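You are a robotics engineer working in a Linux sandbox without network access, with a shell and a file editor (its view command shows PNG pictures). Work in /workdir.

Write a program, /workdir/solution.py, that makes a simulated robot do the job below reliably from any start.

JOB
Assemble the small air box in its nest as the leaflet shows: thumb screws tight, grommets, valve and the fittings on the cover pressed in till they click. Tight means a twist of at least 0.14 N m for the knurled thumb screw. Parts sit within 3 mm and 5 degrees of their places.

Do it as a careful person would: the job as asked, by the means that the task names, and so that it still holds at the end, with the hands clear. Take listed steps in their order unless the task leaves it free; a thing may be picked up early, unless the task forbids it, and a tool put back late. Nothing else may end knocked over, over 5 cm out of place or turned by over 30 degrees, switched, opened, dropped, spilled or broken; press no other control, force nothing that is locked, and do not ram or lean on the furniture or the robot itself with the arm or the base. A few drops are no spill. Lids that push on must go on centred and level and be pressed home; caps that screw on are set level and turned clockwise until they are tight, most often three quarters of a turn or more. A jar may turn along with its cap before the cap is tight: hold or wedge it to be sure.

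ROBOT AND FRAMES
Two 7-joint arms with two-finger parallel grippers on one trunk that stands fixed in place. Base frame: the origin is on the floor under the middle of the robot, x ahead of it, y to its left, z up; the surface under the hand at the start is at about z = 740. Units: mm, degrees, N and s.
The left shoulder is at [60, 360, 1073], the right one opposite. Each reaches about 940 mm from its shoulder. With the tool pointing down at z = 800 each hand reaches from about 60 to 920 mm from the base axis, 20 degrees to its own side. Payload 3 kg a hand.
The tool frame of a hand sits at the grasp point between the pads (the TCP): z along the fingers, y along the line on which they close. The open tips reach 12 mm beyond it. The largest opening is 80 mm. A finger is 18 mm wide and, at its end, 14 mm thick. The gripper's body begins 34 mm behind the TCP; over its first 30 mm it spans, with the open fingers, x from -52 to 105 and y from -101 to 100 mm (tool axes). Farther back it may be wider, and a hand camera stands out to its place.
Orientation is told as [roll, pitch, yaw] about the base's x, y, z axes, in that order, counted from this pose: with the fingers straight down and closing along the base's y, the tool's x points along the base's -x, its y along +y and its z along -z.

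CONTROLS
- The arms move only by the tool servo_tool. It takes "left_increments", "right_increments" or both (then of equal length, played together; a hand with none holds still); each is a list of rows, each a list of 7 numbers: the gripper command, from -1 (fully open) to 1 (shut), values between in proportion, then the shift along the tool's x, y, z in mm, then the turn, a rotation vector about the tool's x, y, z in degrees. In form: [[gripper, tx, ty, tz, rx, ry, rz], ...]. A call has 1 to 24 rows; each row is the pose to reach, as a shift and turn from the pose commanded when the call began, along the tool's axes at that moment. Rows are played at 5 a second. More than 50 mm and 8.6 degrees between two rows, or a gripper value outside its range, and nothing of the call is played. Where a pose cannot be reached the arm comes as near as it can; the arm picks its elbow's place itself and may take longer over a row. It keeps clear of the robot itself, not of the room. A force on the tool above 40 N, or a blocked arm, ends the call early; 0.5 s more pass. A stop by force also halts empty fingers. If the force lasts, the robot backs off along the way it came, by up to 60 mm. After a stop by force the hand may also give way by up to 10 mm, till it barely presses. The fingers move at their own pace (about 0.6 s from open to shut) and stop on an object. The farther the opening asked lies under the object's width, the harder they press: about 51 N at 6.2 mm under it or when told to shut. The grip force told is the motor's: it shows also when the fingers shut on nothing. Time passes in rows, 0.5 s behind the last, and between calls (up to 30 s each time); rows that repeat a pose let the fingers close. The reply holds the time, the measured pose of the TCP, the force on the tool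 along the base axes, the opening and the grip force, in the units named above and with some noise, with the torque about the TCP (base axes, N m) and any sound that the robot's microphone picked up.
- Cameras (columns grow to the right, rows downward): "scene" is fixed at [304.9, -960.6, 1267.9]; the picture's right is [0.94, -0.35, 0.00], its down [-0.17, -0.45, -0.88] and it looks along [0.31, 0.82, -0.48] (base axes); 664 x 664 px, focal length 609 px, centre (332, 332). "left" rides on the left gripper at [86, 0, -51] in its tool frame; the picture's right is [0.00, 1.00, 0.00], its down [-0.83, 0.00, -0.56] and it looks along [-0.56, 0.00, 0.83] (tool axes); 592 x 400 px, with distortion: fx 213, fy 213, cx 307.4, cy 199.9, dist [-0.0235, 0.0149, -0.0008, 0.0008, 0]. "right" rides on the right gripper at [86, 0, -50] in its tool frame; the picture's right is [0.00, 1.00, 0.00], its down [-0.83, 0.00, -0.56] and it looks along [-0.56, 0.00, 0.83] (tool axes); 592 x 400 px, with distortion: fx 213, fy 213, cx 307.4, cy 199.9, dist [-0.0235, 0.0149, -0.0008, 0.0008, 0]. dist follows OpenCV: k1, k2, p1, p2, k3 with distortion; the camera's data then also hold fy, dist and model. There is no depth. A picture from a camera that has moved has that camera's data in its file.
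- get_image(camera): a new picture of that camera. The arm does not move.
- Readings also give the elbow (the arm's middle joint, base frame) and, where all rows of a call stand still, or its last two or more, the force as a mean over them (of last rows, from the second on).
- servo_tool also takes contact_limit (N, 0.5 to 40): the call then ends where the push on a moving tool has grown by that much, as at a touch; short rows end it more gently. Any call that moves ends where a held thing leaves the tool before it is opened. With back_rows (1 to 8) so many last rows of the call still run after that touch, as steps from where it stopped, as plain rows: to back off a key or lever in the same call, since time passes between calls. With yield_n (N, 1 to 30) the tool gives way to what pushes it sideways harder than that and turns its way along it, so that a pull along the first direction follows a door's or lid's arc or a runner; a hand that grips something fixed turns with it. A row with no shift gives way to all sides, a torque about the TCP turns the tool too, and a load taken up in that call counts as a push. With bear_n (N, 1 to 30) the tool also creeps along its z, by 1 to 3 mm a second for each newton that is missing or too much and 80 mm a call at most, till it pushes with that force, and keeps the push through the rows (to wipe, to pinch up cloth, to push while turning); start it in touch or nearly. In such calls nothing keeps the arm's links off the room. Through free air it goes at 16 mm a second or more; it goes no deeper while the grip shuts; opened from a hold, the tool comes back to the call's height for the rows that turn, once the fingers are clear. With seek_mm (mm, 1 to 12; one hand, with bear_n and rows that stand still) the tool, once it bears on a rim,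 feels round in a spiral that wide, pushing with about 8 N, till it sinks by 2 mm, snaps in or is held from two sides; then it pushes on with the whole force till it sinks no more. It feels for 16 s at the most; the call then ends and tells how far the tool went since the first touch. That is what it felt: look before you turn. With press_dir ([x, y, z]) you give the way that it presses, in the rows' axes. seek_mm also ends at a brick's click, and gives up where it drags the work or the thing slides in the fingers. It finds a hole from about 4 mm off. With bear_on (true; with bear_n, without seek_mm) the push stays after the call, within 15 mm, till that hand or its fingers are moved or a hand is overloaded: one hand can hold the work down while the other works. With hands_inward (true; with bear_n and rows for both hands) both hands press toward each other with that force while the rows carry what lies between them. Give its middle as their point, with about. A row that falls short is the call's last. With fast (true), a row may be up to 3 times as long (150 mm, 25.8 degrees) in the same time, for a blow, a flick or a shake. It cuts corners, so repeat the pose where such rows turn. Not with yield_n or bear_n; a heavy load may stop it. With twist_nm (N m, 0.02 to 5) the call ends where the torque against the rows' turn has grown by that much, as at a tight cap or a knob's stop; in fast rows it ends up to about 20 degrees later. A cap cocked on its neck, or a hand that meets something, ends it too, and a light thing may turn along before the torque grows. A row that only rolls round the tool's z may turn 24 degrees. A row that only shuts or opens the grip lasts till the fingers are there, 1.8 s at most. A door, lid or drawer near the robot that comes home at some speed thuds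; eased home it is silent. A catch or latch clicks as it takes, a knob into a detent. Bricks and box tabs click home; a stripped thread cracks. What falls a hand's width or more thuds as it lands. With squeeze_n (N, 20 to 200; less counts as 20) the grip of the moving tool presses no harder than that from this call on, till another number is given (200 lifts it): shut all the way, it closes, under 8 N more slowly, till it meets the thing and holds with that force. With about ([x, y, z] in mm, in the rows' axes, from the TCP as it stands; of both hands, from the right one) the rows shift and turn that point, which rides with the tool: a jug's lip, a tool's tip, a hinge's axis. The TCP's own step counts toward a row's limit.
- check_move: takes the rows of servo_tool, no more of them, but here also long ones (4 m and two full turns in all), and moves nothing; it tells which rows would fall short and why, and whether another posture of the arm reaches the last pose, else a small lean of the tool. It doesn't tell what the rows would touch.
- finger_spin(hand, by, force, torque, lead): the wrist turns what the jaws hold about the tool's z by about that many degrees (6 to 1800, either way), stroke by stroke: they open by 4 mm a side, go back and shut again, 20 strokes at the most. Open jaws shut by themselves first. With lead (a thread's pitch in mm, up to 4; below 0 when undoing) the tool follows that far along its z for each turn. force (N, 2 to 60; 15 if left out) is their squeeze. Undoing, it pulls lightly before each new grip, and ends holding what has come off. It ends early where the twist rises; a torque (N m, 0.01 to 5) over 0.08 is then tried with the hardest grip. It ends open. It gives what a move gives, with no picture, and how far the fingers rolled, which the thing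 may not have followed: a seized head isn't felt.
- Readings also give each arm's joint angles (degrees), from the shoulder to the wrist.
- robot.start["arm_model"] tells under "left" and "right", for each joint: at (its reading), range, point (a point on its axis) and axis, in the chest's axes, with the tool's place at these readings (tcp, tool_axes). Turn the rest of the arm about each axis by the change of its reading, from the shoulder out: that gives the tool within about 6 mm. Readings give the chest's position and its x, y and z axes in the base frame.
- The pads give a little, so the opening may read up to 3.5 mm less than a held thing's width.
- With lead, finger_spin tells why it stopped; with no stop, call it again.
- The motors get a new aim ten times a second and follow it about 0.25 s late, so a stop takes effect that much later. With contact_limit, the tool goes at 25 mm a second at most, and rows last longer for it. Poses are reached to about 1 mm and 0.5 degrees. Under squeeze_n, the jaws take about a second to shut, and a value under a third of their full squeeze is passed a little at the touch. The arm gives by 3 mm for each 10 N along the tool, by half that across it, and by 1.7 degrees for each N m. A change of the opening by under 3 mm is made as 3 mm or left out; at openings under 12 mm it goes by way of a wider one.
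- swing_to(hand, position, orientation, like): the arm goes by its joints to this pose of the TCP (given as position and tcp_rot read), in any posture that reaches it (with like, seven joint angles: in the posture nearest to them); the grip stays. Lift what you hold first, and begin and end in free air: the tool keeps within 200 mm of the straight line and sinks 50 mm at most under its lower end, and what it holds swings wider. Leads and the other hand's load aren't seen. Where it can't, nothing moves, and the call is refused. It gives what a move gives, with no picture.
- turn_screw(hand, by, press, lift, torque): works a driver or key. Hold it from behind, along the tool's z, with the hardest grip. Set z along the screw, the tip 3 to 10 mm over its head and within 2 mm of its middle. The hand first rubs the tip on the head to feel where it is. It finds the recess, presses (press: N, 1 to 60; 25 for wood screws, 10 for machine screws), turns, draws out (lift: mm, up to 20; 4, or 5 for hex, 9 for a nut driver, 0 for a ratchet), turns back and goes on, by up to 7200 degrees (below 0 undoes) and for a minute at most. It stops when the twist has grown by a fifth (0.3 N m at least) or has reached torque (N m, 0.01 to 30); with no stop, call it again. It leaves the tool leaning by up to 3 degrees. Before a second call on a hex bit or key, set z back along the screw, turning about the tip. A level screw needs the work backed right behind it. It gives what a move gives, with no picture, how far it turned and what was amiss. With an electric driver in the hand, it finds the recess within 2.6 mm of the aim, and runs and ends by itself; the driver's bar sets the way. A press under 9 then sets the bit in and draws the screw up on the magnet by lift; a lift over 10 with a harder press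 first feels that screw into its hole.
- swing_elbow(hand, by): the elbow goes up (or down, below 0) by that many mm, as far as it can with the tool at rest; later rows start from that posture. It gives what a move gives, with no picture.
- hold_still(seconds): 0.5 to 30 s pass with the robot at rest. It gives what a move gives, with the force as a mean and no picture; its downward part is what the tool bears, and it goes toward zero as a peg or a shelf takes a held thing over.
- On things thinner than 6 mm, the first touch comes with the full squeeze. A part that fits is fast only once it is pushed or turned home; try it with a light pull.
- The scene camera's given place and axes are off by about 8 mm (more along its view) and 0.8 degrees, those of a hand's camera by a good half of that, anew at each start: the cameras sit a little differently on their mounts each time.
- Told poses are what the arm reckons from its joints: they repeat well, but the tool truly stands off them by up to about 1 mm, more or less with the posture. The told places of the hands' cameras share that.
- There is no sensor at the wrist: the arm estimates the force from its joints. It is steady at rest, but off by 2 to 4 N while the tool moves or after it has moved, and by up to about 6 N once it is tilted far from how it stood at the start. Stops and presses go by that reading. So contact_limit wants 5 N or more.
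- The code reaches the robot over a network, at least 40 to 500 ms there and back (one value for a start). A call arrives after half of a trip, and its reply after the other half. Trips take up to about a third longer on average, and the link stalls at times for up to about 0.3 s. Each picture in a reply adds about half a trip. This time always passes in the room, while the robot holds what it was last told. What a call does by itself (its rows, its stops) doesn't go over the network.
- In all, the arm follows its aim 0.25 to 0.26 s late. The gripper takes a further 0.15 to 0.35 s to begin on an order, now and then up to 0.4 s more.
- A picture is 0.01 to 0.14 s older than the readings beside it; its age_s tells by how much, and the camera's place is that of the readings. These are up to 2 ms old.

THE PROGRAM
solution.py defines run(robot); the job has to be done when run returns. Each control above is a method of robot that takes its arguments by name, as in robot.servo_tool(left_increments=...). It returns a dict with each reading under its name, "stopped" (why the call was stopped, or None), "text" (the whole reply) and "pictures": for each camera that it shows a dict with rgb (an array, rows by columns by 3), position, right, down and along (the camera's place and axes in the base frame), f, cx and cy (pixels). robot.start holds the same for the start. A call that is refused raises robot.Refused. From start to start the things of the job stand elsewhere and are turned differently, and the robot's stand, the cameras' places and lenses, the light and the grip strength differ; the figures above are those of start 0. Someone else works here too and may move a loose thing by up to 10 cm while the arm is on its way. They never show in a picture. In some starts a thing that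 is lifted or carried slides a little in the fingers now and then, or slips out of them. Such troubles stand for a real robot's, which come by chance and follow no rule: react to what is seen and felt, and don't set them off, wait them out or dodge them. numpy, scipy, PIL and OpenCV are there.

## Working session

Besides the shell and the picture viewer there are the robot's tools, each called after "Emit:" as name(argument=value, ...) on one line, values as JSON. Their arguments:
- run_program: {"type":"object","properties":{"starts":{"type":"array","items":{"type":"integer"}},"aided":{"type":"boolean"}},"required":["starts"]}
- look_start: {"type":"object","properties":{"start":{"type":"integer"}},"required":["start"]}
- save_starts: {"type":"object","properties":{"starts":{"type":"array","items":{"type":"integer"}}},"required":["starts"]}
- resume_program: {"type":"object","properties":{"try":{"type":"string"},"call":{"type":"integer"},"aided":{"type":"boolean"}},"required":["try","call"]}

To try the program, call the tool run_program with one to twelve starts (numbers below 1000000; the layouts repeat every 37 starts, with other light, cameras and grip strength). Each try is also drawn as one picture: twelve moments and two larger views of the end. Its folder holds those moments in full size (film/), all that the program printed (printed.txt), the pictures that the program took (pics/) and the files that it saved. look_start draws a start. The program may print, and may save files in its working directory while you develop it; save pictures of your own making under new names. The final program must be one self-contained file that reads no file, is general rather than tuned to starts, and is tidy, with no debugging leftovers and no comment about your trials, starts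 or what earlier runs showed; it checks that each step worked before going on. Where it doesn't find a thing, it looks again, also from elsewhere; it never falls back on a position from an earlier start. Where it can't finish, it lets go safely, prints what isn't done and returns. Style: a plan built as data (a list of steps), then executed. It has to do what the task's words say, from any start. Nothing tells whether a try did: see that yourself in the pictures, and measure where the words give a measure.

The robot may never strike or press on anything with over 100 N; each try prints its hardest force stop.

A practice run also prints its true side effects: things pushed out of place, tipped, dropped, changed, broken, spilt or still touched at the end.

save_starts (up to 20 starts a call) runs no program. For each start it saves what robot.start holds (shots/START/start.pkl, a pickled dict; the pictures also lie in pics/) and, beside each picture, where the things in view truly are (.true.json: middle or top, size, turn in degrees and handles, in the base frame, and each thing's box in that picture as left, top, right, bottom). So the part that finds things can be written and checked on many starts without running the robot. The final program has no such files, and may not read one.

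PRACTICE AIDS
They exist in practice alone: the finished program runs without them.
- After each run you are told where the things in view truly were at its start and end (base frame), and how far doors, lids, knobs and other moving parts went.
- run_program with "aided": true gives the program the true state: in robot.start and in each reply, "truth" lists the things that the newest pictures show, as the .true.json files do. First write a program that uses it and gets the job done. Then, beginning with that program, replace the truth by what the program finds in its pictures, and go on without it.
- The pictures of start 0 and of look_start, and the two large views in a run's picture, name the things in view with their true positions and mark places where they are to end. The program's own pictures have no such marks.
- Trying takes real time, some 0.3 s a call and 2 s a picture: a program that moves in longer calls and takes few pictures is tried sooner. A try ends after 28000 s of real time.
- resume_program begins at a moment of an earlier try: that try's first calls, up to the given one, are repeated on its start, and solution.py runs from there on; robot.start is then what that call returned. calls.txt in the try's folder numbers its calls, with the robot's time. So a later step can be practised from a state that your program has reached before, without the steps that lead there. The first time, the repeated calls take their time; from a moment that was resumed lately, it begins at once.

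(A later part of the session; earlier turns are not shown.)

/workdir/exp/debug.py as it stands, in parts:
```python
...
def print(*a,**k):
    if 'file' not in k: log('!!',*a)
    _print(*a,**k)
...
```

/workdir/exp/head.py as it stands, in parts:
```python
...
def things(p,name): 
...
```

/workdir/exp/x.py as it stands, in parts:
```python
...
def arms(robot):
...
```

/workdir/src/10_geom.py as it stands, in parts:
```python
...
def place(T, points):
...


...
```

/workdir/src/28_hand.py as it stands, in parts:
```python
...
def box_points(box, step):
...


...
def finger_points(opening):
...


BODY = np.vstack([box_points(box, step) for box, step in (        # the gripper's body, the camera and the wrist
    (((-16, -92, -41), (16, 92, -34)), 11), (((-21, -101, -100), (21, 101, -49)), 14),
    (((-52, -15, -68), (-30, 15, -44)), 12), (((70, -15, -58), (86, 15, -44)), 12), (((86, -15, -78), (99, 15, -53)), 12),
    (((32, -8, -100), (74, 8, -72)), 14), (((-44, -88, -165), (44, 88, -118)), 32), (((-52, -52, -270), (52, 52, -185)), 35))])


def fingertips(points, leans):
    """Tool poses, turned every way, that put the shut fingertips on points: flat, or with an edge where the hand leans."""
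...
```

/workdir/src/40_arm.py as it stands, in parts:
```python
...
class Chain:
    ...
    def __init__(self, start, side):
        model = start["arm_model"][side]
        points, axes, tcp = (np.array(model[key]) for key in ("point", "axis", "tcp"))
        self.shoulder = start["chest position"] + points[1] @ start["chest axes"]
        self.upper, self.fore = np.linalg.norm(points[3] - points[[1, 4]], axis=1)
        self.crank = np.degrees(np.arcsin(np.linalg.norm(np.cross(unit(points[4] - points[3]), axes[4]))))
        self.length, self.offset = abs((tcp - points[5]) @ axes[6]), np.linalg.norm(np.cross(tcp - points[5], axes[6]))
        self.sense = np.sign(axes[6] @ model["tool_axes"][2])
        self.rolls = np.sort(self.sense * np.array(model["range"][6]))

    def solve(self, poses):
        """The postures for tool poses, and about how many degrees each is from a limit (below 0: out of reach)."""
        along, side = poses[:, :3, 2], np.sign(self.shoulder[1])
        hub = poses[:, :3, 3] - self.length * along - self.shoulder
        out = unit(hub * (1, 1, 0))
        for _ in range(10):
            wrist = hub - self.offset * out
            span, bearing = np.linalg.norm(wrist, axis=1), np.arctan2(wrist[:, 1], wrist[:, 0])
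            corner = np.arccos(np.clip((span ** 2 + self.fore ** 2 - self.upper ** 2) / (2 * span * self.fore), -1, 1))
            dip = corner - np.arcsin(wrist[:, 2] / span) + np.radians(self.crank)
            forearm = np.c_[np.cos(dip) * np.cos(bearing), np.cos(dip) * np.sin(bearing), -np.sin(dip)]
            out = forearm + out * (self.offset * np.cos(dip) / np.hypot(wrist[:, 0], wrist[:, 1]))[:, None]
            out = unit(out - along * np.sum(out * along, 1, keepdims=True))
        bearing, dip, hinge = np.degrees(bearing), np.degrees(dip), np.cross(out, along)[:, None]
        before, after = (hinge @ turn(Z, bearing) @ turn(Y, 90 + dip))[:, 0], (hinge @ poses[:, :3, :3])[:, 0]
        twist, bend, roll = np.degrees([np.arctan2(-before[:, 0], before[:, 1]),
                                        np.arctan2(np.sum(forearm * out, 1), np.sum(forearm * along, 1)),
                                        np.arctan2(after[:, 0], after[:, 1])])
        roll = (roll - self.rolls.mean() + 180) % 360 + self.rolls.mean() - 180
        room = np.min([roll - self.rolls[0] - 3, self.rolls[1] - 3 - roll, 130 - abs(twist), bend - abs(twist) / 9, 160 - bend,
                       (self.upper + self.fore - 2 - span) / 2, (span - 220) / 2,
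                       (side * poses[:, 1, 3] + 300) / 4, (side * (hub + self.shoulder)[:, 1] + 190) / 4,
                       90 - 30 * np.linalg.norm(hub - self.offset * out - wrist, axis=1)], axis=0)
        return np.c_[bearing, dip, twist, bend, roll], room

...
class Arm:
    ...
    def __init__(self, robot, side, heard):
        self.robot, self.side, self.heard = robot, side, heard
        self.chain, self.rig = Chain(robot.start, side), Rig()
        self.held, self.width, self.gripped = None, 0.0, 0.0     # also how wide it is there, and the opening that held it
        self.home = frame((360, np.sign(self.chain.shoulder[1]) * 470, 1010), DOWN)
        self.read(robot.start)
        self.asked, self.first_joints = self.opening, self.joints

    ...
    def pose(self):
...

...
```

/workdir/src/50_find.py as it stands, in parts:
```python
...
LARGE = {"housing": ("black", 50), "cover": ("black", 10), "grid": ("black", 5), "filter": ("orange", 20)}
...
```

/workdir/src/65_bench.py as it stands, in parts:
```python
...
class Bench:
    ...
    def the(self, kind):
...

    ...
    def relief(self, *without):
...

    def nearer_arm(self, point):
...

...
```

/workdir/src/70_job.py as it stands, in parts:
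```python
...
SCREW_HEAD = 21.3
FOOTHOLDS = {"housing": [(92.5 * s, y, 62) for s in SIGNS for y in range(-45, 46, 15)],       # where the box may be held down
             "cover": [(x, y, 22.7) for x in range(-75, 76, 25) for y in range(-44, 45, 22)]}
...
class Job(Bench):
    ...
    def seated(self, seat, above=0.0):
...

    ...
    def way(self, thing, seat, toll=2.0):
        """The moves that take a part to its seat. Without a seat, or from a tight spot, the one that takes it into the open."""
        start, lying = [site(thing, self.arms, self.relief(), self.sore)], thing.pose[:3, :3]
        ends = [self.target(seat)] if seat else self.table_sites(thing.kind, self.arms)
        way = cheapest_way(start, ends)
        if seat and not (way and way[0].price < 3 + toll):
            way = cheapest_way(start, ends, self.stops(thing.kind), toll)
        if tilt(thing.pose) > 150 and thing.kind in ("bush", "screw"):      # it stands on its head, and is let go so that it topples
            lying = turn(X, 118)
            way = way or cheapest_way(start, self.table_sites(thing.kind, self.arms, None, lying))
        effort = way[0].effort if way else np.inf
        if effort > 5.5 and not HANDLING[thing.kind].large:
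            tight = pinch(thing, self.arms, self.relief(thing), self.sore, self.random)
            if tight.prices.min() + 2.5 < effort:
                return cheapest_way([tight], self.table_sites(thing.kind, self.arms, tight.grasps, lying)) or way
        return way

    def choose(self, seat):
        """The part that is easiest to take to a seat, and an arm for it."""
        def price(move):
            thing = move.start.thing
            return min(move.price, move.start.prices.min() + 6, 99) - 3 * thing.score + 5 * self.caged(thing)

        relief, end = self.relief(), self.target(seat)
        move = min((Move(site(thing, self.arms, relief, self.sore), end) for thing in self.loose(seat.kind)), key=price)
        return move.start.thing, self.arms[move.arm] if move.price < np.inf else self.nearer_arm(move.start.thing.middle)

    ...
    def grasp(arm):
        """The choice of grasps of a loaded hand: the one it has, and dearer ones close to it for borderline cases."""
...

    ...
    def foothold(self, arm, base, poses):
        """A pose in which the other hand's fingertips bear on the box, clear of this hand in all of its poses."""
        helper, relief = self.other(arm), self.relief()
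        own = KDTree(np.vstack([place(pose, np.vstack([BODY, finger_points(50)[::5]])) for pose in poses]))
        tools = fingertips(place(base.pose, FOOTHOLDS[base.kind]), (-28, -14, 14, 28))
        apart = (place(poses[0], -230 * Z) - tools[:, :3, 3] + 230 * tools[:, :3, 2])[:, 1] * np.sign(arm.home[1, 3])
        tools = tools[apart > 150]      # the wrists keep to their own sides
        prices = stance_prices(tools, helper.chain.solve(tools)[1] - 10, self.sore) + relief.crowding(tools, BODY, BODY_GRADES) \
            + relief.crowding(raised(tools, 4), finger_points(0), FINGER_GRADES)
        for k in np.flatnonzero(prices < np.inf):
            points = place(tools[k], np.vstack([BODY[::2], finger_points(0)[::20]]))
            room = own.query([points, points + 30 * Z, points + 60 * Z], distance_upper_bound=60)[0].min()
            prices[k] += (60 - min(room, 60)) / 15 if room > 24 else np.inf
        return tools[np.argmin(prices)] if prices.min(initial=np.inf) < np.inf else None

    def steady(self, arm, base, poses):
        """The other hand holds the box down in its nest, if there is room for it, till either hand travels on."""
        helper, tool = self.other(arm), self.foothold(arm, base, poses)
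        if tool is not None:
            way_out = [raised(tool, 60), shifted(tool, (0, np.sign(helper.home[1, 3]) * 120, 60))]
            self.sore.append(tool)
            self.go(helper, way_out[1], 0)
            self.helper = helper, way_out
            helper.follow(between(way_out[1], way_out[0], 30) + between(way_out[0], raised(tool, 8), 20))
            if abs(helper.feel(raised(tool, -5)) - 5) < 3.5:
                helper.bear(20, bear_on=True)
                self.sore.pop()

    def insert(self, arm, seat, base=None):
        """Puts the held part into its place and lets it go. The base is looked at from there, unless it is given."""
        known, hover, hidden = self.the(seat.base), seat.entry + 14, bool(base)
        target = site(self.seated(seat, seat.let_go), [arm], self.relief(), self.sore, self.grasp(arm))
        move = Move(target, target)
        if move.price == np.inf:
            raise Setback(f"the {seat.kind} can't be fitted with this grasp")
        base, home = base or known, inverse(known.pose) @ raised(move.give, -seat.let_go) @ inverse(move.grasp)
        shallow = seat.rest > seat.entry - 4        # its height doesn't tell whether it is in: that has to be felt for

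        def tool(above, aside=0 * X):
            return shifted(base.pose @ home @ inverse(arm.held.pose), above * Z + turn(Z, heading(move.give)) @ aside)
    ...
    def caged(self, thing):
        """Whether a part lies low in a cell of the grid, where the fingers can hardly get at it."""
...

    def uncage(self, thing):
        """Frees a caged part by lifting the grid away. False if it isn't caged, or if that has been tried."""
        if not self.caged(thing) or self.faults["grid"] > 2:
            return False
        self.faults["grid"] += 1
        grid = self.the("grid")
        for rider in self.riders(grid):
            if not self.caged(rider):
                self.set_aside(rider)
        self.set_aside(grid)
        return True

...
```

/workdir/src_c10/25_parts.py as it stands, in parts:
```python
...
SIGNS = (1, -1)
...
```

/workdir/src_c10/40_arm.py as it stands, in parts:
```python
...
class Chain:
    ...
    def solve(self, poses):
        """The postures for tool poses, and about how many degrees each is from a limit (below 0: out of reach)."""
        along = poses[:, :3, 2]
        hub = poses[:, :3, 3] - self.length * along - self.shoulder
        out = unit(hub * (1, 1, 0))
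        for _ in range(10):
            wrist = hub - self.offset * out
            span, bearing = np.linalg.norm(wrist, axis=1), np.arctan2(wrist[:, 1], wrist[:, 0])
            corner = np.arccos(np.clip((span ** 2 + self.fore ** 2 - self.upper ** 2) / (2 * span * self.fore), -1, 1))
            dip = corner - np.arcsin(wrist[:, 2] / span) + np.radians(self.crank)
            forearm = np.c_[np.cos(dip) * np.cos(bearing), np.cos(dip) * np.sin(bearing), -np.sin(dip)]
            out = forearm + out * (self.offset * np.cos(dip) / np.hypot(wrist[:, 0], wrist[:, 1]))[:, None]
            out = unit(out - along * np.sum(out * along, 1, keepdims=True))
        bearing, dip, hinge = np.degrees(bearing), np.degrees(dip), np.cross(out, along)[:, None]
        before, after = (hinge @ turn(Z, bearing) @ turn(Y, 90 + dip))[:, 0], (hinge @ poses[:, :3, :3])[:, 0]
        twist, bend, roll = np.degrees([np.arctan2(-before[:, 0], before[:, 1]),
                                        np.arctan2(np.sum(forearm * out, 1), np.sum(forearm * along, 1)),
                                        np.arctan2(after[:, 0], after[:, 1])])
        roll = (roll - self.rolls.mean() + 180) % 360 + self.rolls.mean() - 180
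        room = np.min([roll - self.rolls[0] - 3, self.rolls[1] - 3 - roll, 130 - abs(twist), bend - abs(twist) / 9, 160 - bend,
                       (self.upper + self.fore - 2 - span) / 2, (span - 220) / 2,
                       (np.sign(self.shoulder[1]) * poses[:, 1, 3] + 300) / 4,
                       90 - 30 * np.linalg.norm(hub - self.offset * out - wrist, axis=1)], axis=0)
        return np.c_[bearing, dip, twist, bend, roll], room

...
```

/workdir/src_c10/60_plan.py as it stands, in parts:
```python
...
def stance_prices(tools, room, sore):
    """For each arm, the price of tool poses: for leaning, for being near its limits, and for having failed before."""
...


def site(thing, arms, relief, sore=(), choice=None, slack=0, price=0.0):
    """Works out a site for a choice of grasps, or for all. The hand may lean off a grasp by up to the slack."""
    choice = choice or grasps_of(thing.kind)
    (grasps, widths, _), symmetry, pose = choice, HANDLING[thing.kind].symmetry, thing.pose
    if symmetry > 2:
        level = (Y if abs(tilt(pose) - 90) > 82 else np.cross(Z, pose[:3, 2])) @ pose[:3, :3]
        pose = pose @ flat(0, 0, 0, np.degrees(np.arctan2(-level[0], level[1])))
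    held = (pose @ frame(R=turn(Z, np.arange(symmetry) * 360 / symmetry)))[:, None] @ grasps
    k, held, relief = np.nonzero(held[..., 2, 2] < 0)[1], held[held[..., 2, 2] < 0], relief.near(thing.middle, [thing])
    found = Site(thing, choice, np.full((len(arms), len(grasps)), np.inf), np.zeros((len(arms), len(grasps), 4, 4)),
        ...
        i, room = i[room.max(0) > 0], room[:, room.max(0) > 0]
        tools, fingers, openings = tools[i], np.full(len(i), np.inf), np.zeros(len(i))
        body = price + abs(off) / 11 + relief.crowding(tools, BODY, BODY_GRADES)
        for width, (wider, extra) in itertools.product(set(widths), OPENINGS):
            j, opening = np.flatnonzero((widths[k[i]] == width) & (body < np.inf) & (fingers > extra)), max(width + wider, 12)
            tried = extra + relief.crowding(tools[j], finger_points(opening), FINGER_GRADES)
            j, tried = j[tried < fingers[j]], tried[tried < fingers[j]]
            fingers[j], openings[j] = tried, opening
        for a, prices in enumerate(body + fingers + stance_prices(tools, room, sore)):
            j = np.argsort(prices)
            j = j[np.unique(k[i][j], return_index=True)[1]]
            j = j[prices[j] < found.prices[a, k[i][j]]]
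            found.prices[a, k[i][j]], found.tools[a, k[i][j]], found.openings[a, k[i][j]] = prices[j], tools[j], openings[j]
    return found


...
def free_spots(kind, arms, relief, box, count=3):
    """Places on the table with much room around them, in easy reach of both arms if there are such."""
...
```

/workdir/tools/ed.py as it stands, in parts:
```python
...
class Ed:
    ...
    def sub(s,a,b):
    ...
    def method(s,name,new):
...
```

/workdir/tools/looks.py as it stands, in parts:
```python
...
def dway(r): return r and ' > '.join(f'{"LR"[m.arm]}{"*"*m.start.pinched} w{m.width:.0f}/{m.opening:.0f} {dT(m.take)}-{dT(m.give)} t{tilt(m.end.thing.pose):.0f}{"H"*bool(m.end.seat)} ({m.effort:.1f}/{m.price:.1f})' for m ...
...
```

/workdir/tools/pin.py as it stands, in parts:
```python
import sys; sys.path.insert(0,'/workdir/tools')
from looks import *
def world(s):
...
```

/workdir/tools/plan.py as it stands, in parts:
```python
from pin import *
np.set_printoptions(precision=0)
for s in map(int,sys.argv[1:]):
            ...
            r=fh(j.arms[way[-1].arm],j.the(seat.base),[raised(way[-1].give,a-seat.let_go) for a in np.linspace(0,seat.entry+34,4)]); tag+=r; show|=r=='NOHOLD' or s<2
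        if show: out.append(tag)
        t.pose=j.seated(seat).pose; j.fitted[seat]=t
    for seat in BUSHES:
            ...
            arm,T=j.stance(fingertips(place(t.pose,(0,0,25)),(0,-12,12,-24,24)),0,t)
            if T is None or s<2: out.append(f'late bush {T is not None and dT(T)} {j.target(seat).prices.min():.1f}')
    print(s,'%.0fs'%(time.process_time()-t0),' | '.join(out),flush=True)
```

```bash
cat /tmp/o1 /tmp/o2 | sort -n -s | tr -s ' ' | cut -c1-1000
```

```text
0 48s grom [158. 208. 18.] t30: R* w23/36 d24y-30-u7y29 t30 (1.5/3.9) ;; R w22/36 u22y91-d8y90 t0H (0.3/0.3) ;; | baff [518. 16. 11.] t0: R w12/26 d0y16-d0y-30 t0 (0.1/0.1) > L w12/26 d0y150-d0y-0 t0H (0.1/0.1) ;; NOHOLD | valv [-158. 15. 9.] t0: L w16/30 u8y60-u8y-45 t0H (0.6/1.9) ;; hd28y120[90. 44.] | screw r hd28y-75[-73. -43.] | screw l hd28y150[74. 42.] | screw r hd28y-150[-74. 42.] | scre [ 37. 105. 11.] t90: R* w45/59 d17y180-d9y179 t90 (2.2/4.6) ;; L w21/35 u45y-100-d45y-105 t0H (0.7/1.3) ;; | screw l hd28y90[ 73. -44.] | bung [271. 138. 23.] t0: R w16/30 u7y60-u8y15 t0 (0.2/0.2) > L w16/30 d0y0-u0y-105 t0H (0.2/0.2) ;; hd28y90[ 73. -44.] | elbo [359. 275. 7.] t92: R w30/44 d23y56-d30y-150 t90 (1.9/2.1) > L w34/48 d30y120-u60y90 t0H (0.5/1.5) > L w16/30 d0y-0-u0y-90 t0H (0.1/0.1) ;; hd28y90[73. 44.] | sens [198. 176. 15.] t0: R w18/32 d0y-0-d0y-150 t0 (0.1/0.1) > L w40/54 d8y120-d7y-90 t0H (0.1/0.1) ;; hd28y90[73. 44.] | stra [256. 199. 25.] t0: R w12/26 u0y90-d0y75 t0H (0.2/0
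1 46s baff [232. 137. 13.] t0: R w12/26 u7y90-u8y30 t0 (0.2/0.2) > L w12/26 d0y-150-d0y-0 t0H (0.1/0.1) ;; NOHOLD | valv [-251. 109. 8.] t90: L w16/30 u52y-80-d29y165 t0 (2.2/3.2) > L w16/30 d8y150-d7y135 t0H (0.6/1.9) ;; hd28y105[90. 14.] | screw r hd28y-90[-73. 0.] | screw l hd28y150[74. 42.] | screw r hd28y-150[-74. 42.] | scre [297. 328. 8.] t75: R* w23/35 u38y-147-u34y-49 t75 (1.8/2.2) ;; R w21/35 d30y90-u45y-45 t0H (0.4/1.0) ;; | screw l hd28y90[ 73. -44.] | bung [-123. 104. 10.] t90: L* w21/33 d17y-176-d7y109 t98 (1.8/1.8) ;; L w16/30 d31y-90-u68y90 t0H (2.1/3.5) ;; hu14y60[ 80. -47.] | elbo [342. 282. 8.] t90: R w30/44 d8y62-d15y-150 t90 (1.0/1.0) > L w34/48 d30y120-u60y90 t0H (0.5/1.5) > L w16/30 d0y-0-d0y-90 t0H (0.1/0.1) ;; hd28y90[73. 44.] | sens [463. 53. 9.] t90: R w40/54 u45y74-d37y120 t0 (0.9/2.0) > L w40/54 d0y-60-d0y-90 t0H (0.1/0.1) ;; NOHOLD | stra [410. 243. 13.] t0: R w12/26 d0y60-d0y-30 t0H (0.2/0.2) ;; NOHOLD | cap [332. 150. 25.] t0: R w41/55 d0y30-d0y-30 t0H (
2 36s baff [276. 344. 11.] t0: R* w13/28 u57y-142-u57y-75 t0 (3.2/4.1) ;; L w12/26 u8y-90-u7y180 t0H (0.2/0.3) ;; NOHOLD | elbo [422. 115. 8.] t90: R w34/48 d7r7y5-d0y120 t90 (0.4/0.4) > L w34/48 d30y120-u60y90 t0H (0.5/1.5) > L w16/30 u0y-0-u0y-90 t0H (0.1/0.1) ;; hd28y90[73. 44.] | sens [354. 57. 10.] t90: R w40/54 u45y29-d37y120 t0 (2.5/4.1) > L w40/54 d0y-60-u0y-90 t0H (0.1/0.1) ;; NOHOLD | stra [300. 184. 25.] t0: R w12/26 d0y90-u0y-45 t0H (0.2/0.2) ;; NOHOLD | cap [378. 171. 25.] t0: R w41/55 u0y180-u0y-45 t0H (0.3/0.3) ;; NOHOLD
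3 41s baff [232. 137. 13.] t0: R w12/26 d0y90-d0y150 t0 (0.2/0.2) > L w12/26 d0y150-d0y-0 t0H (0.1/0.1) ;; NOHOLD | scre [-159. 193. 8.] t75: L* w21/33 d22r22y-13-d6y149 t75 (3.5/3.5) ;; R w21/35 d30y150-u45y150 t0H (0.4/1.0) ;; | scre [269. 294. 8.] t75: R* w31/41 u43y-145-u40y151 t75 (3.5/4.6) ;; L w21/35 u30y30-d45y-105 t0H (0.4/1.0) ;; | bung [156. 184. 10.] t0: R* w16/26 u17r9y94-u17r9y93 t0 (4.1/4.4) ;; L w16/30 d8y165-d7y-105 t0H (0.2/0.2) ;; hd28y90[ 73. -44.]
4 47s baff [232. 137. 13.] t0: L w12/26 d22y-90-d22y180 t0H (2.0/2.5) ;; NOHOLD | valv [-371. 83. 8.] t90: CAGED L w11/25 d0y43-d0y-120 t0 (0.3/0.3) ;; L w16/30 u52y-52-d29y-75 t0 (2.2/3.9) > L w16/30 u8y-30-u8y-45 t0H (0.6/1.9) ;; hd28y120[90. 44.] | elbo [336. 241. 8.] t90: R* w41/54 d2y175-u6y-50 t90 (0.8/1.7) ;; L w34/48 d30y90-u60y-0 t0H (1.2/3.7) ;; hd28y90[ 73. -44.] | sens [256. 95. 9.] t90: R w40/54 u1y-4-d0y120 t90 (0.1/0.1) > R w40/54 d30y120-u52y120 t0 (0.5/2.0) > L w40/54 d0y120-u0y-90 t0H (0.1/0.1) ;; NOHOLD
5 54s grom [158. 194. 11.] t11: R* w22/32 u33y115-u24r6y51 t0 (5.4/5.7) ;; L w22/36 d0y30-u0y-90 t0H (0.1/0.1) ;; | baff [331. 314. 11.] t0: R* w40/57 d31r9y33-d31r9y-146 t0 (3.9/4.8) ;; L w12/26 d0y-90-d0y0 t0H (0.1/0.1) ;; NOHOLD | valv [-317. 108. 11.] t146: L w16/30 u48y-72-d8y30 t90 (0.9/1.0) > L w16/30 d30y-150-u52y180 t0 (1.1/2.6) > L w16/30 u8y-120-u8y-45 t0H (0.6/1.9) ;; hd28y120[90. 44.] | scre [229. 225. 8.] t75: R* w11/25 d10r6y17-d9r6y-148 t75 (2.1/2.7) ;; R w21/35 u30y120-d45y120 t0H (0.4/1.0) ;; | elbo [310. 232. 8.] t90: R w34/42 d10r10y10-d0y120 t90 (5.1/5.1) > L w34/48 d30y120-u60y90 t0H (0.5/1.5) > L w16/30 d0y0-u0y-90 t0H (0.1/0.1) ;; hd28y90[73. 44.]
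6 45s baff [341. 294. 11.] t0: R w12/26 u15y140-u15y90 t0 (0.2/0.2) > L w12/26 d0y-90-u0y-0 t0H (0.1/0.1) ;; NOHOLD | scre [242. 266. 8.] t75: R* w31/44 d28y60-d31y115 t75 (3.0/3.8) ;; L w21/35 u30y-0-d45y-60 t0H (0.4/1.0) ;; | sens [ 29. -120. 10.] t90: R w40/54 u45y162-u45y120 t90 (1.3/1.9) > R w40/54 d30y120-u52y120 t0 (0.5/2.0) > L w40/54 d0y120-u0y-90 t0H (0.1/0.1) ;; NOHOLD | cap [437. 124. 25.] t34: R w41/55 d12y-4-u22y120 t0H (0.7/0.9) ;; NOHOLD
7 62s grom [-46. 84. 13.] t164: R w13/27 d16y155-u0y90 t180 (4.0/4.0) > R w13/27 d30y135-u44y180 t90 (1.9/4.4) > R w22/36 d30y180-u60y-75 t0H (0.5/1.6) ;; | grom [-310. 121. 11.] t90: CAGED L w11/19 u0y173-d0y-60 t0 (2.7/3.8) ;; L w22/36 d0y-32-d0y-60 t90 (0.1/0.1) > R w22/36 d30y120-u60y-75 t0H (0.5/1.6) ;; | baff [458. 113. 11.] t0: R w12/26 d7y-21-d8y-150 t0 (0.1/0.1) > L w12/26 d0y30-d0y-0 t0H (0.1/0.1) ;; NOHOLD | valv [155. 141. 9.] t162: R* w10/25 u14r6y92-u13r11y167 t180 (2.7/3.0) ;; L w9/23 d30y-135-u52y90 t90 (2.5/5.0) > L w16/30 u45y-90-d37y-75 t0 (1.8/4.5) > L w16/30 d8y-60-d7y135 t0H (0.6/1.9) ;; hd28y105[90. 14.] | scre [-156. 184. 11.] t90: L* w11/23 d9r7y-104-d8r8y92 t75 (1.9/2.5) ;; R w21/35 u30y-0-d45y135 t0H (0.4/1.0) ;; | bung [334. 151. 23.] t0: R w16/30 d0y75-d0y-150 t0 (0.2/0.2) > L w16/30 u8y-75-u7y-15 t0H (0.2/0.2) ;; NOHOLD | sens [198. 176. 15.] t0: R w18/32 d0y0-d0y30 t0 (0.1/0.1) > L w40/54 u8y-60-u7y-90 t0H (0.1/0.1) ;; NOHOLD | stra [254. 105. 21.] t34: R
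8 31s baff [232. 136. 13.] t0: L w12/26 d7y-90-d8y-180 t0H (0.8/0.8) ;; NOHOLD | valv [-320. 221. 8.] t90: CAGED L w11/25 d0y-21-d0y-120 t0 (0.3/0.3) ;; L w16/30 d30y-20-u52y-75 t0 (1.9/3.4) > L w16/30 u8y-75-u7y-45 t0H (0.6/1.9) ;; hd28y120[90. 44.] | elbo [317. 233. 8.] t90: R w30/38 d8y4-d15y-150 t90 (1.9/2.0) > L w34/48 d30y120-u60y90 t0H (0.5/1.5) > L w16/30 u0y-0-d0y-90 t0H (0.1/0.1) ;; hd28y90[73. 44.] | sens [261. 249. 9.] t90: R* w41/51 d26y41-d26y113 t90 (1.6/1.8) ;; R w40/54 u45y150-d37y120 t0 (1.6/2.7) > L w40/54 d0y-60-d0y-90 t0H (0.1/0.1) ;; NOHOLD
9 39s baff [232. 137. 13.] t0: R w12/26 d0y-90-d0y120 t0 (0.2/0.2) > L w12/26 d0y-60-u0y0 t0H (0.1/0.1) ;; NOHOLD | valv [-294. 38. 8.] t90: CAGED L w11/19 u0y-80-d0y180 t0 (2.7/3.6) ;; L w16/30 d30y-172-u52y-150 t0 (1.1/2.6) > L w16/30 d8y-150-d8y135 t0H (0.6/1.9) ;; hd28y105[90. 14.] | bung [158. -30. 10.] t0: L w16/30 u8y60-u7y-180 t0H (3.1/3.1) ;; NOHOLD | elbo [384. 234. 8.] t90: R w30/44 d8y12-d15y-150 t90 (1.6/1.7) > L w34/48 d30y120-u60y90 t0H (0.5/1.5) > L w16/30 u0y-0-d0y-90 t0H (0.1/0.1) ;; hd28y90[73. 44.] | sens [198. 176. 15.] t0: R w40/54 d0y90-d0y120 t0 (0.5/0.5) > L w40/54 u8y-60-u7y-90 t0H (0.1/0.1) ;; NOHOLD | stra [247. 198. 25.] t0: R w12/26 d0y75-d0y180 t0H (0.2/0.2) ;; NOHOLD | cap [362. 150. 25.] t0: R w41/55 u0y165-d0y180 t0H (0.3/0.3) ;; NOHOLD
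10 34s grom [-279. 254. 9.] t32: CAGED L w11/25 u0y100-d0y0 t0 (0.3/0.3) ;; L w22/36 d17y-74-u15y-90 t0H (0.2/0.3) ;; | baff [232. 137. 12.] t0: L w12/26 d23y-90-d23y180 t0H (1.9/2.4) ;; NOHOLD | scre [273. 243. 8.] t75: R* w24/37 u1y178-d6y59 t75 (0.8/0.8) ;; L w21/35 u30y30-d45y-60 t0H (0.4/1.0) ;; | sens [209. -44. 9.] t90: R w40/54 u45y-107-d37y120 t0 (0.9/2.0) > L w40/54 d0y-60-u0y-90 t0H (0.1/0.1) ;; NOHOLD | cap [422. 214. 20.] t16: R w41/55 u9y-52-d7y-45 t0H (0.3/0.3) ;; NOHOLD
11 40s grom [-328. 220. 10.] t91: CAGED L w11/19 d0y-25-d0y0 t0 (2.7/3.6) ;; L w22/36 d8y-57-d7y150 t90 (0.1/0.1) > R w22/36 d30y150-u60y-90 t0H (0.7/1.7) ;; | baff [232. 137. 12.] t0: R w12/26 u0y-90-d0y120 t0 (0.1/0.1) > L w12/26 u8y-60-u7y0 t0H (0.2/0.2) ;; NOHOLD | scre [-124. 106. 8.] t75: L* w11/27 u17r8y4-d10r9y26 t75 (2.7/3.3) ;; R w21/35 u23y120-d53y105 t0H (0.5/1.7) ;; | elbo [363. 81. 7.] t92: R w34/48 u8r7y36-d0y-30 t90 (0.9/0.9) > L w34/48 d30y150-u60y90 t0H (0.5/1.5) > L w16/30 d0y0-u0y-90 t0H (0.1/0.1) ;; hd28y90[73. 44.] | sens [390. 302. 9.] t90: R w40/54 u38y157-u38y180 t90 (0.9/1.3) > R w40/54 d30y180-u52y120 t0 (0.5/2.0) > L w40/54 d0y120-u0y-90 t0H (0.1/0.1) ;; NOHOLD
12 22s baff [530. 98. 11.] t0: R w12/26 d0y23-d0y90 t0 (0.1/0.1) > L w12/26 d0y-90-d0y-0 t0H (0.1/0.1) ;; NOHOLD | scre [-161. 186. 8.] t75: L* w24/33 d9r8y-62-d9r7y143 t75 (2.0/2.1) ;; L w21/35 u30y-0-d45y-120 t0H (0.4/1.0) ;; | elbo [464. 7. 8.] t90: R w34/48 u8r8y59-d0y-30 t90 (0.4/0.4) > L w34/48 d30y150-u60y90 t0H (0.5/1.5) > L w16/30 d0y-0-u0y-90 t0H (0.1/0.1) ;; hd28y90[73. 44.]
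13 47s baff [227. 113. 11.] t0: L w12/26 d8y-88-d7y180 t0H (0.3/0.3) ;; NOHOLD | scre [-157. 195. 8.] t75: L* w24/38 d18r14y38-d20y126 t75 (2.0/2.2) ;; L w21/35 d30y-90-u45y-45 t0H (0.5/1.1) ;; | bung [154. 200. 10.] t0: R* w16/24 u38r6y118-u38r6y164 t0 (5.4/5.9) ;; L w16/30 d8y120-d7y165 t0H (0.2/0.2) ;; NOHOLD | elbo [486. 142. 8.] t90: R w34/48 u11r7y80-u7y-30 t90 (0.4/0.5) > L w34/48 d30y150-u60y90 t0H (0.5/1.5) > L w16/30 d0y-0-d0y-90 t0H (0.1/0.1) ;; hd28y90[73. 44.] | sens [241. 244. 9.] t90: R* w9/22 d6y-3-d6y179 t90 (1.4/1.4) ;; L w40/54 u45y-90-d37y180 t0 (0.9/2.0) > L w40/54 d0y-0-d0y-90 t0H (0.1/0.1) ;; NOHOLD | stra [374. 273. 13.] t0: R w12/26 d0y-0-u0y165 t0H (0.3/0.3) ;; NOHOLD | cap [334. 186. 26.] t0: R w41/55 u0y-75-d0y-15 t0H (0.3/0.3) ;; NOHOLD
14 31s baff [232. 137. 14.] t0: R w12/26 d7y90-d8y-150 t0 (0.2/0.2) > L w12/26 d0y-150-d0y-0 t0H (0.1/0.1) ;; NOHOLD | sens [318. 258. 9.] t90: R w40/54 d2y-74-d0y120 t90 (0.8/0.8) > R w40/54 d30y120-u52y120 t0 (0.5/2.0) > L w40/54 d0y120-d0y-90 t0H (0.1/0.1) ;; NOHOLD
15 30s baff [232. 137. 13.] t0: L w12/26 d23y-90-d23y-180 t0H (1.8/2.4) ;; NOHOLD | valv [-302. 237. 8.] t90: CAGED L w11/25 d0y-76-d0y-120 t0 (0.3/0.4) ;; L w16/30 d30y-83-u52y-165 t0 (1.0/2.9) > L w16/30 u8y180-u8y-45 t0H (0.6/2.9) ;; hd28y120[90. 44.] | bung [394. 87. 11.] t0: R w16/30 u0y150-d0y105 t0 (0.2/0.2) > L w16/30 d8y120-d7y-0 t0H (0.2/0.2) ;; NOHOLD | elbo [465. 1. 8.] t91: R w34/48 u9r6y79-u8y120 t90 (0.8/0.8) > L w34/48 d30y120-u60y90 t0H (0.5/1.5) > L w16/30 u0y0-u0y-90 t0H (0.1/0.1) ;; hd28y90[73. 44.] | stra [199. 88. 13.] t0: R w12/26 d0y-15-u0y-0 t0H (0.2/0.2) ;; NOHOLD | cap [458. 208. 13.] t0: R w41/55 d0y0-d0y180 t0H (0.3/0.3) ;; NOHOLD
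16 43s baff [271. 315. 11.] t0: R* w76/80 u47y-144-u47y-7 t0 (5.6/6.8) ;; L w12/26 u8y-90-u7y180 t0H (0.2/0.2) ;; NOHOLD | valv [-345. 88. 8.] t90: L w16/30 u8y-172-u7y-60 t90 (0.2/0.2) > L w16/30 d30y120-u52y-150 t0 (1.1/2.6) > L w16/30 u8y-30-u7y-45 t0H (1.0/1.9) ;; hd28y120[90. 44.] | scre [157. 126. 11.] t90: R* w22/32 d16y178-d31y155 t75 (1.5/1.8) ;; R w21/35 u30y150-d45y90 t0H (0.4/1.0) ;; | scre [-96. 107. 8.] t75: L* w12/20 d24y168-d12r7y159 t75 (4.1/4.2) ;; L w21/35 u30y-120-d45y-60 t0H (0.4/1.0) ;; 
17 18s baff [232. 137. 13.] t0: L w12/26 d15y-90-d15y180 t0H (0.4/0.9) ;; NOHOLD | bung [432. 140. 10.] t0: R w16/30 u7y90-u8y60 t0 (0.2/0.2) > L w16/30 d0y-75-d0y-30 t0H (0.2/0.2) ;; NOHOLD | elbo [210. 36. 8.] t90: R w30/44 u10y101-d0y-150 t90 (0.9/0.9) > L w34/48 d30y120-u60y90 t0H (0.5/1.5) > L w16/30 d0y-0-d0y-90 t0H (0.1/0.1) ;; hd28y90[73. 44.] | stra [443. 226. 13.] t0: R w12/26 d0y-90-d0y-30 t0H (0.2/0.2) ;; NOHOLD | cap [350. 165. 25.] t0: R w41/55 d0y-30-d0y-30 t0H (0.3/0.3) ;; NOHOLD
18 49s grom [-277. 115. 11.] t90: CAGED L w11/19 d0y91-d0y0 t0 (2.7/3.6) ;; L w22/36 u0y-66-d0y-30 t90 (0.1/0.1) > R w22/36 u45y150-d45y90 t0H (0.8/1.9) ;; | baff [297. 255. 11.] t0: R w12/26 d0y82-d0y120 t0 (0.1/0.1) > L w12/26 d8y120-d7y-0 t0H (0.2/0.2) ;; NOHOLD | bung [120. 188. 22.] t0: L w16/30 d30y-60-d30y135 t0H (1.7/2.0) ;; NOHOLD | sens [42. 67. 36.] t51: None ;; 
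19 33s grom [-304. 157. 11.] t90: CAGED L w11/25 d0y167-d0y0 t0 (0.3/0.3) ;; L w22/36 d7y-27-d7y-150 t90 (0.1/0.1) > R w22/36 d22y-150-u67y-90 t0H (0.3/1.7) ;; | baff [232. 137. 13.] t0: R w12/26 u0y90-d0y-30 t0 (0.2/0.2) > L w12/26 d0y-30-d0y180 t0H (0.2/0.2) ;; NOHOLD | scre [-158. 195. 8.] t75: L* w24/39 d9r7y-70-d12y178 t75 (1.4/1.4) ;; L w21/35 d22y-150-u52y-120 t0H (0.3/1.1) ;; | elbo [472. 151. 8.] t90: R w34/48 d7r7y-94-d0y120 t90 (0.3/0.3) > L w34/48 d30y120-u60y90 t0H (0.5/1.5) > L w16/30 u0y-0-d0y-90 t0H (0.1/0.1) ;; hd28y90[73. 44.] | none sensor
20 51s grom [-239. 156. 11.] t90: CAGED L w11/25 d0y90-d0y0 t0 (0.3/0.3) ;; L w22/36 d30y-92-u52y-150 t0 (0.5/2.0) > R w22/36 d0y0-d0y90 t0H (0.1/0.1) ;; | bush [158. 123. 6.] t80: R* w9/19 u22y85-u3y-27 t80 (5.1/5.1) ;; L w13/27 u18y-120-u18y-0 t80 (0.8/0.9) > R w13/27 u35y180-d45y75 t0H (0.6/1.2) ;; | baff [232. 137. 13.] t0: R w12/26 d30y90-d30y60 t0 (0.6/1.9) > L w12/26 d0y-120-u0y0 t0H (0.1/0.1) ;; NOHOLD | elbo [526. 85. 7.] t91: R w34/48 d7r6y-77-d0y120 t90 (0.3/0.3) > L w34/48 d30y120-u60y90 t0H (0.5/1.5) > L w16/30 u0y-0-u0y-90 t0H (0.1/0.1) ;; hd28y90[73. 44.] | sens [156. 205. 12.] t0: R* w14/28 d13y-1-d13y150 t0 (0.8/0.9) ;; L w40/54 u15y-120-u15y-90 t0H (0.2/0.2) ;; NOHOLD
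21 41s grom [-354. 82. 10.] t90: CAGED None ;; L w22/36 d0y14-d0y-30 t90 (0.7/0.7) > R w22/36 d30y150-u60y-105 t0H (0.5/1.6) ;; | baff [232. 137. 13.] t0: R w12/26 u7y90-u8y90 t0 (0.2/0.2) > L w12/26 d0y-90-d0y180 t0H (0.1/0.1) ;; NOHOLD | scre [-155. 192. 8.] t75: L* w21/34 u23r23y-9-d6y121 t75 (4.3/4.3) ;; R w21/35 d30y120-u45y-180 t0H (0.4/1.0) ;; | elbo [402. 104. 8.] t90: R w30/44 u7y43-d0y-150 t90 (1.0/1.0) > L w34/48 d30y120-u60y90 t0H (0.5/1.5) > L w16/30 u0y-0-d0y-90 t0H (0.1/0.1) ;; hd28y90[73. 44.] | sens [247. -2. 9.] t90: R w40/54 d30y144-u52y120 t0 (0.5/2.0) > L w40/54 d0y120-d0y-90 t0H (0.1/0.1) ;; NOHOLD | stra [460. 212. 13.] t0: R w12/26 d0y-75-d0y180 t0H (0.2/0.2) ;; NOHOLD | cap [253. 242. 13.] t0: R w41/55 d8y90-d7y0 t0H (0.3/0.3) ;; NOHOLD
22 31s baff [232. 137. 13.] t0: R w12/26 d7y90-d8y-150 t0 (0.2/0.2) > L w12/26 d0y30-u0y-0 t0H (0.1/0.1) ;; NOHOLD | elbo [513. 124. 9.] t90: R w34/48 d5y42-d0y120 t90 (0.2/0.2) > L w34/48 d30y120-u60y90 t0H (0.5/1.5) > L w16/30 u0y-0-d0y-90 t0H (0.1/0.1) ;; hd28y90[73. 44.] | sens [171. 50. 9.] t90: R w40/54 d0y80-d0y-30 t90 (0.2/0.2) > L w40/54 d30y150-u52y180 t0 (0.5/2.0) > L w40/54 d0y180-d0y-90 t0H (0.1/0.1) ;; NOHOLD
23 25s baff [306. 313. 11.] t0: R w12/26 u38y-105-u38y-30 t0 (2.0/2.4) > L w12/26 d8y150-d8y180 t0H (0.2/0.2) ;; NOHOLD | scre [157. 121. 9.] t75: R* w23/36 u21y0-u20y-41 t75 (1.1/1.2) ;; R w21/35 u45y120-d30y90 t0H (0.8/1.0) ;; | elbo [483. 133. 7.] t92: R w30/44 u9y145-u15y90 t90 (1.2/1.3) > L w34/48 d30y180-u60y90 t0H (0.5/1.5) > L w16/30 u0y0-u0y-90 t0H (0.1/0.1) ;; hd28y90[73. 44.] | sens [198. 176. 16.] t0: L w18/32 u8y-180-u7y180 t0H (0.4/0.4) ;; NOHOLD | stra [371. 105. 20.] t31: R w12/26 u9y-180-d22y-15 t0H (1.0/1.1) ;; NOHOLD
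24 29s baff [232. 137. 13.] t0: R w12/26 u0y90-d0y90 t0 (0.2/0.2) > L w12/26 u8y-90-u7y-180 t0H (0.2/0.2) ;; NOHOLD | elbo [423. 109. 7.] t92: R w30/44 u8y75-d0y-150 t90 (1.0/1.0) > L w34/48 d30y120-u60y90 t0H (0.5/1.5) > L w16/30 u0y-0-u0y-90 t0H (0.1/0.1) ;; hd28y90[73. 44.] | stra [366. 247. 13.] t0: R w12/26 d8y0-d7y-60 t0H (0.5/0.5) ;; NOHOLD
25 24s baff [232. 137. 14.] t0: L w2/16 d15y-90-d15y180 t0H (2.9/3.8) ;; NOHOLD | bung [241. 199. 23.] t0: L w16/30 u38y135-u37y-150 t0H (2.2/2.6) ;; NOHOLD | elbo [340. 330. 8.] t90: R* w40/52 u23y-174-u23y-54 t90 (1.0/3.5) ;; L w34/48 d31r7y108-u60y90 t0H (1.5/2.6) > L w16/30 u0y-0-u0y-90 t0H (0.1/0.1) ;; hd28y90[73. 44.] | sens [263. 269. 9.] t90: R w24/38 d13y34-d15y150 t90 (1.0/1.1) > L w40/54 d30y-120-u52y180 t0 (0.5/2.0) > L w40/54 d0y180-u0y-90 t0H (0.1/0.1) ;; NOHOLD | stra [378. 162. 25.] t0: R w12/26 u0y150-d0y-180 t0H (0.2/0.2) ;; NOHOLD | cap [463. 139. 13.] t0: R w41/55 d0y-15-u0y0 t0H (0.3/0.3) ;; NOHOLD
26 26s baff [232. 137. 14.] t0: L w2/16 d15y-90-d15y180 t0H (2.9/3.8) ;; NOHOLD | elbo [300. 319. 8.] t90: R w34/48 d24r8y42-d23y180 t90 (3.4/3.5) > L w34/48 d30y-0-u60y90 t0H (0.6/1.7) > L w16/30 u0y-0-u0y-90 t0H (0.1/0.1) ;; hd28y90[73. 44.] | sens [390. 291. 9.] t90: R w40/54 d8y-1-d7y150 t90 (0.2/0.2) > R w40/54 d30y150-u52y120 t0 (0.5/2.0) > L w40/54 d0y120-u0y-90 t0H (0.1/0.1) ;; NOHOLD
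27 38s baff [325. 239. 11.] t0: R w12/26 d7y-66-d8y-150 t0 (0.3/0.3) > L w12/26 d0y30-d0y180 t0H (0.1/0.1) ;; NOHOLD | scre [-160. 147. 8.] t75: L* w23/37 u20r13y-59-u22y-8 t75 (1.9/2.1) ;; L w21/35 u30y-150-d45y135 t0H (1.1/1.7) ;; | scre [158. 203. 7.] t75: R* w22/33 d10y-0-d10y-8 t75 (1.4/1.5) ;; R w21/35 u30y-0-d45y120 t0H (0.4/1.0) ;; | elbo [349. 339. 9.] t90: R w34/48 u23y-170-u23y180 t90 (0.9/1.1) > L w34/48 d30y180-u60y90 t0H (0.5/1.5) > L w16/30 u0y0-d0y-90 t0H (0.1/0.1) ;; hd28y90[73. 44.] | sens [168. 0. 11.] t112: R w40/54 d8y106-u15y150 t90 (0.2/0.3) > R w40/54 d30y150-u52y120 t0 (0.5/2.0) > L w40/54 d0y120-d0y-90 t0H (0.1/0.1) ;; NOHOLD
28 29s grom [-203. 65. 11.] t46: CAGED None ;; L w22/36 d31y-177-u15y-105 t0H (1.1/2.1) ;; | bush [ 18. 104. 5.] t80: R* w14/25 u13y-0-u7y85 t80 (3.5/4.3) ;; R w13/27 u35y-90-d45y75 t0H (0.6/1.2) ;; | baff [232. 137. 13.] t0: R w12/26 u7y90-u8y90 t0 (0.2/0.2) > L w12/26 d0y-90-u0y-0 t0H (0.1/0.1) ;; NOHOLD | elbo [367. 295. 8.] t90: R w34/48 d16r6y32-d15y150 t90 (1.4/1.5) > L w34/48 d30y150-u60y90 t0H (0.5/1.5) > L w16/30 u0y-0-u0y-90 t0H (0.1/0.1) ;; hd28y90[73. 44.] | stra [352. 178. 25.] t0: R w12/26 u0y135-d0y135 t0H (0.2/0.2) ;; NOHOLD | cap [440. 133. 20.] t13: R w41/55 u13y-91-d0y135 t0H (0.3/0.3) ;; NOHOLD
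29 30s baff [232. 137. 13.] t0: R w12/26 u7y90-u8y30 t0 (0.2/0.2) > L w12/26 d0y30-u0y-0 t0H (0.1/0.1) ;; NOHOLD | elbo [522. 45. 8.] t90: R w34/48 u7r7y32-d0y-30 t90 (0.4/0.4) > L w34/48 d30y150-u60y90 t0H (0.5/1.5) > L w16/30 u0y-0-u0y-90 t0H (0.1/0.1) ;; hd28y90[73. 44.] | sens [348. 315. 9.] t90: R w24/38 d15y29-d15y150 t90 (1.1/1.1) > L w40/54 d30y-120-u52y180 t0 (0.5/2.0) > L w40/54 d0y180-u0y-90 t0H (0.1/0.1) ;; NOHOLD
```

```bash
cd /workdir && export OMP_NUM_THREADS=1 OPENBLAS_NUM_THREADS=1 && kill -- -$(cat /tmp/bash_jobs.1000/838020cbb230/pid) 2>/dev/null; cat > /tmp/e.py <<'E'
import sys; sys.path.insert(0,'/workdir/tools')
from ed import Ed
with Ed('src/28_hand.py') as e:
    e.sub('''BODY = np.vstack([box_points(box, step) for box, step in (        # the gripper's body, the camera and the wrist
''','''BODY_BOXES = (      # the gripper's body, the camera and the wrist, each with a spacing for its points
''')
    e.sub('''(52, 52, -185)), 35))])
''','''(52, 52, -185)), 35))
BODY = np.vstack([box_points(box, step) for box, step in BODY_BOXES])
HULL = np.vstack([box_points(box, 11) for box, _ in BODY_BOXES] + [finger_points(50)[::5]])
''')
with Ed('src/60_plan.py') as e:
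    e.sub('''slack=0, price=0.0):
    """Works out a site for a choice of grasps, or for all. The hand may lean off a grasp by up to the slack."""''',
'''slack=0, price=0.0, shy=False):
    """Works out a site for a choice of grasps, or for all. The hand may lean off a grasp by up to the slack.
    A shy hand leaves room on the other one's side."""''')
    e.sub('''        for a, prices in enumerate(body + fingers + stance_prices(tools, room, sore)):
''','''        for a, prices in enumerate(body + fingers + stance_prices(tools, room, sore)):
            prices += shy * (np.max(-arms[a].chain.side * tools[:, 1, :3] @ BODY.T, 1) - 55).clip(0) / 18
''')
with Ed('src/40_arm.py') as e:
    e.sub("        along, side = poses[:, :3, 2], np.sign(self.shoulder[1])\n","        along = poses[:, :3, 2]\n")
    e.sub("(side * poses[:, 1, 3] + 300) / 4, (side * (hub","(self.side * poses[:, 1, 3] + 300) / 4, (self.side * (hub")
    e.sub("        self.sense = np.sign(axes[6] @ model[\"tool_axes\"][2])\n","        self.side, self.sense = np.sign(self.shoulder[1]), np.sign(axes[6] @ model[\"tool_axes\"][2])\n")
    e.sub("np.sign(self.chain.shoulder[1]) * 470","self.chain.side * 470")
with Ed('src/70_job.py') as e:
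    e.method('target','''
    def target(self, seat, arms, choice=None):
        """The site of a seat. Where the box is to be held, the arm on the far side is wanted for that."""
        end = site(self.seated(seat, seat.let_go), arms, self.relief(), self.sore, choice, shy=seat.steadied)
        end.prices += [[5 * (seat.steadied and arm is not self.nearer_arm(end.thing.middle))] for arm in arms]
        end.seat = seat
        return end
''')
    e.sub('[self.target(seat)]','[self.target(seat, self.arms)]'); e.sub('self.relief(), self.target(seat)','self.relief(), self.target(seat, self.arms)')
    e.sub('site(self.seated(seat, seat.let_go), [arm], self.relief(), self.sore, self.grasp(arm))','self.target(seat, [arm], self.grasp(arm))')
    e.sub('place(pose, np.vstack([BODY, finger_points(50)[::5]]))','place(pose, HULL)')
    e.sub('np.sign(arm.home[1, 3])','arm.chain.side'); e.sub('np.sign(helper.home[1, 3])','helper.chain.side')
    e.sub('''        for k in np.flatnonzero(prices < np.inf):
            points = place(tools[k], np.vstack([BODY[::2], finger_points(0)[::20]]))
            room = own.query([points, points + 30 * Z, points + 60 * Z], distance_upper_bound=60)[0].min()
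            prices[k] += (60 - min(room, 60)) / 15 if room > 24 else np.inf
''','''        for k in np.flatnonzero(prices < np.inf):
            points = place(tools[k], np.vstack([BODY, finger_points(0)[::20]]))
            room = own.query([points, points + 30 * Z, points + 60 * Z], distance_upper_bound=50)[0].min()
            prices[k] += (50 - min(room, 50)) / 10 if room > 16 else np.inf
''')
    e.sub('[(92.5 * s, y, 62) for s in SIGNS for y in range(-45, 46, 15)],  ','[(92 * s, y, 62) for s in SIGNS for y in range(-54, 55, 18)],    ')
    e.sub('''        if not self.caged(thing) or self.faults["grid"] > 2:
            return False
''','''        if not self.caged(thing) or self.faults["grid"] > 2 or not self.way(self.the("grid"), None):
            return False
''')
    e.sub("False if it isn't caged, or if that has been tried.","False if it isn't caged, or if that can't be done.")
with Ed('tools/plan.py') as e:
    e.sub("j.target(seat)","j.target(seat,j.arms)")
    e.sub("        if show: out.append(tag)\n","        if show: out.append(tag if os.environ.get('V') or not way else seat.kind[:4]+' '+dway(way[-1:])[-24:]+' NOHOLD' if 'NOHOLD' in tag else 'CAGED None' if 'CAGED None' in tag else '')\n")
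    e.sub("from pin import *","from pin import *\nimport os"); e.sub("' | '.join(out)","' | '.join(o for o in out if o)")
E
python3 /tmp/e.py; cat > /tmp/a.py <<'E'
import sys; sys.path.insert(0,'/workdir/tools')
from pin import *
for s in (21,28):
    j=world(s); g=j.the('grid'); (x,y)=j.things[0].pose[:2,3]
    print(s,site(g,j.arms,j.relief()).prices.min(1),[p-(x,y,0) for p in free_spots('grid',j.arms,j.relief(),(x-240,x+100,y-450,y+450),2)],[p-(x,y,0) for p in free_spots('grid',j.arms,j.relief(),(x-240,x+200,y-600,y+600),4)],[(t.kind,(t.middle-(x,y,0))[:2].round()) for t in j.things if t.kind in LARGE])
E
python3 /tmp/a.py; (python3 tools/plan.py 1 7 9 & python3 tools/plan.py 13 23 25; wait) | tr -s ' ' | cut -c1-700
```

```text
21 [ 0. inf] [] [array([ -20., -600.,  740.]), array([ -0., 560., 740.]), array([-120.,  580.,  740.]), array([ 100., -600.,  740.])] [('housing', array([0., 0.])), ('grid', array([154., 337.])), ('filter', array([-189.,  246.])), ('cover', array([-180., -294.]))]
28 [ 0. inf] [] [array([ -60., -600.,  740.]), array([-60., 580., 740.]), array([ 20., 500., 740.]), array([100., 580., 740.])] [('housing', array([ 0., -0.])), ('grid', array([109., 235.])), ('filter', array([-191.,  255.])), ('cover', array([-141., -319.]))]
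13 54s baff -88-d7y180 t0H (0.3/2.9) NOHOLD
1 55s baff -150-d0y-0 t0H (0.1/2.7) NOHOLD | screw r hd28y-90[-73. -44.] | screw l hd28y150[74. 42.] | screw r hd28y-165[-74. 42.] | screw l hd28y90[ 73. -44.] | late bush u24y90 0.2 | late bush d0y105 0.1 | late bush d0y75 0.1
23 31s baff y-30-u8y-0 t0H (0.2/2.8) NOHOLD
25 42s baff y120-d7y-0 t0H (0.2/2.7) NOHOLD
7 80s baff 0y30-d0y-0 t0H (0.1/2.7) NOHOLD
9 45s baff 60-d0y-180 t0H (0.1/2.7) NOHOLD
```

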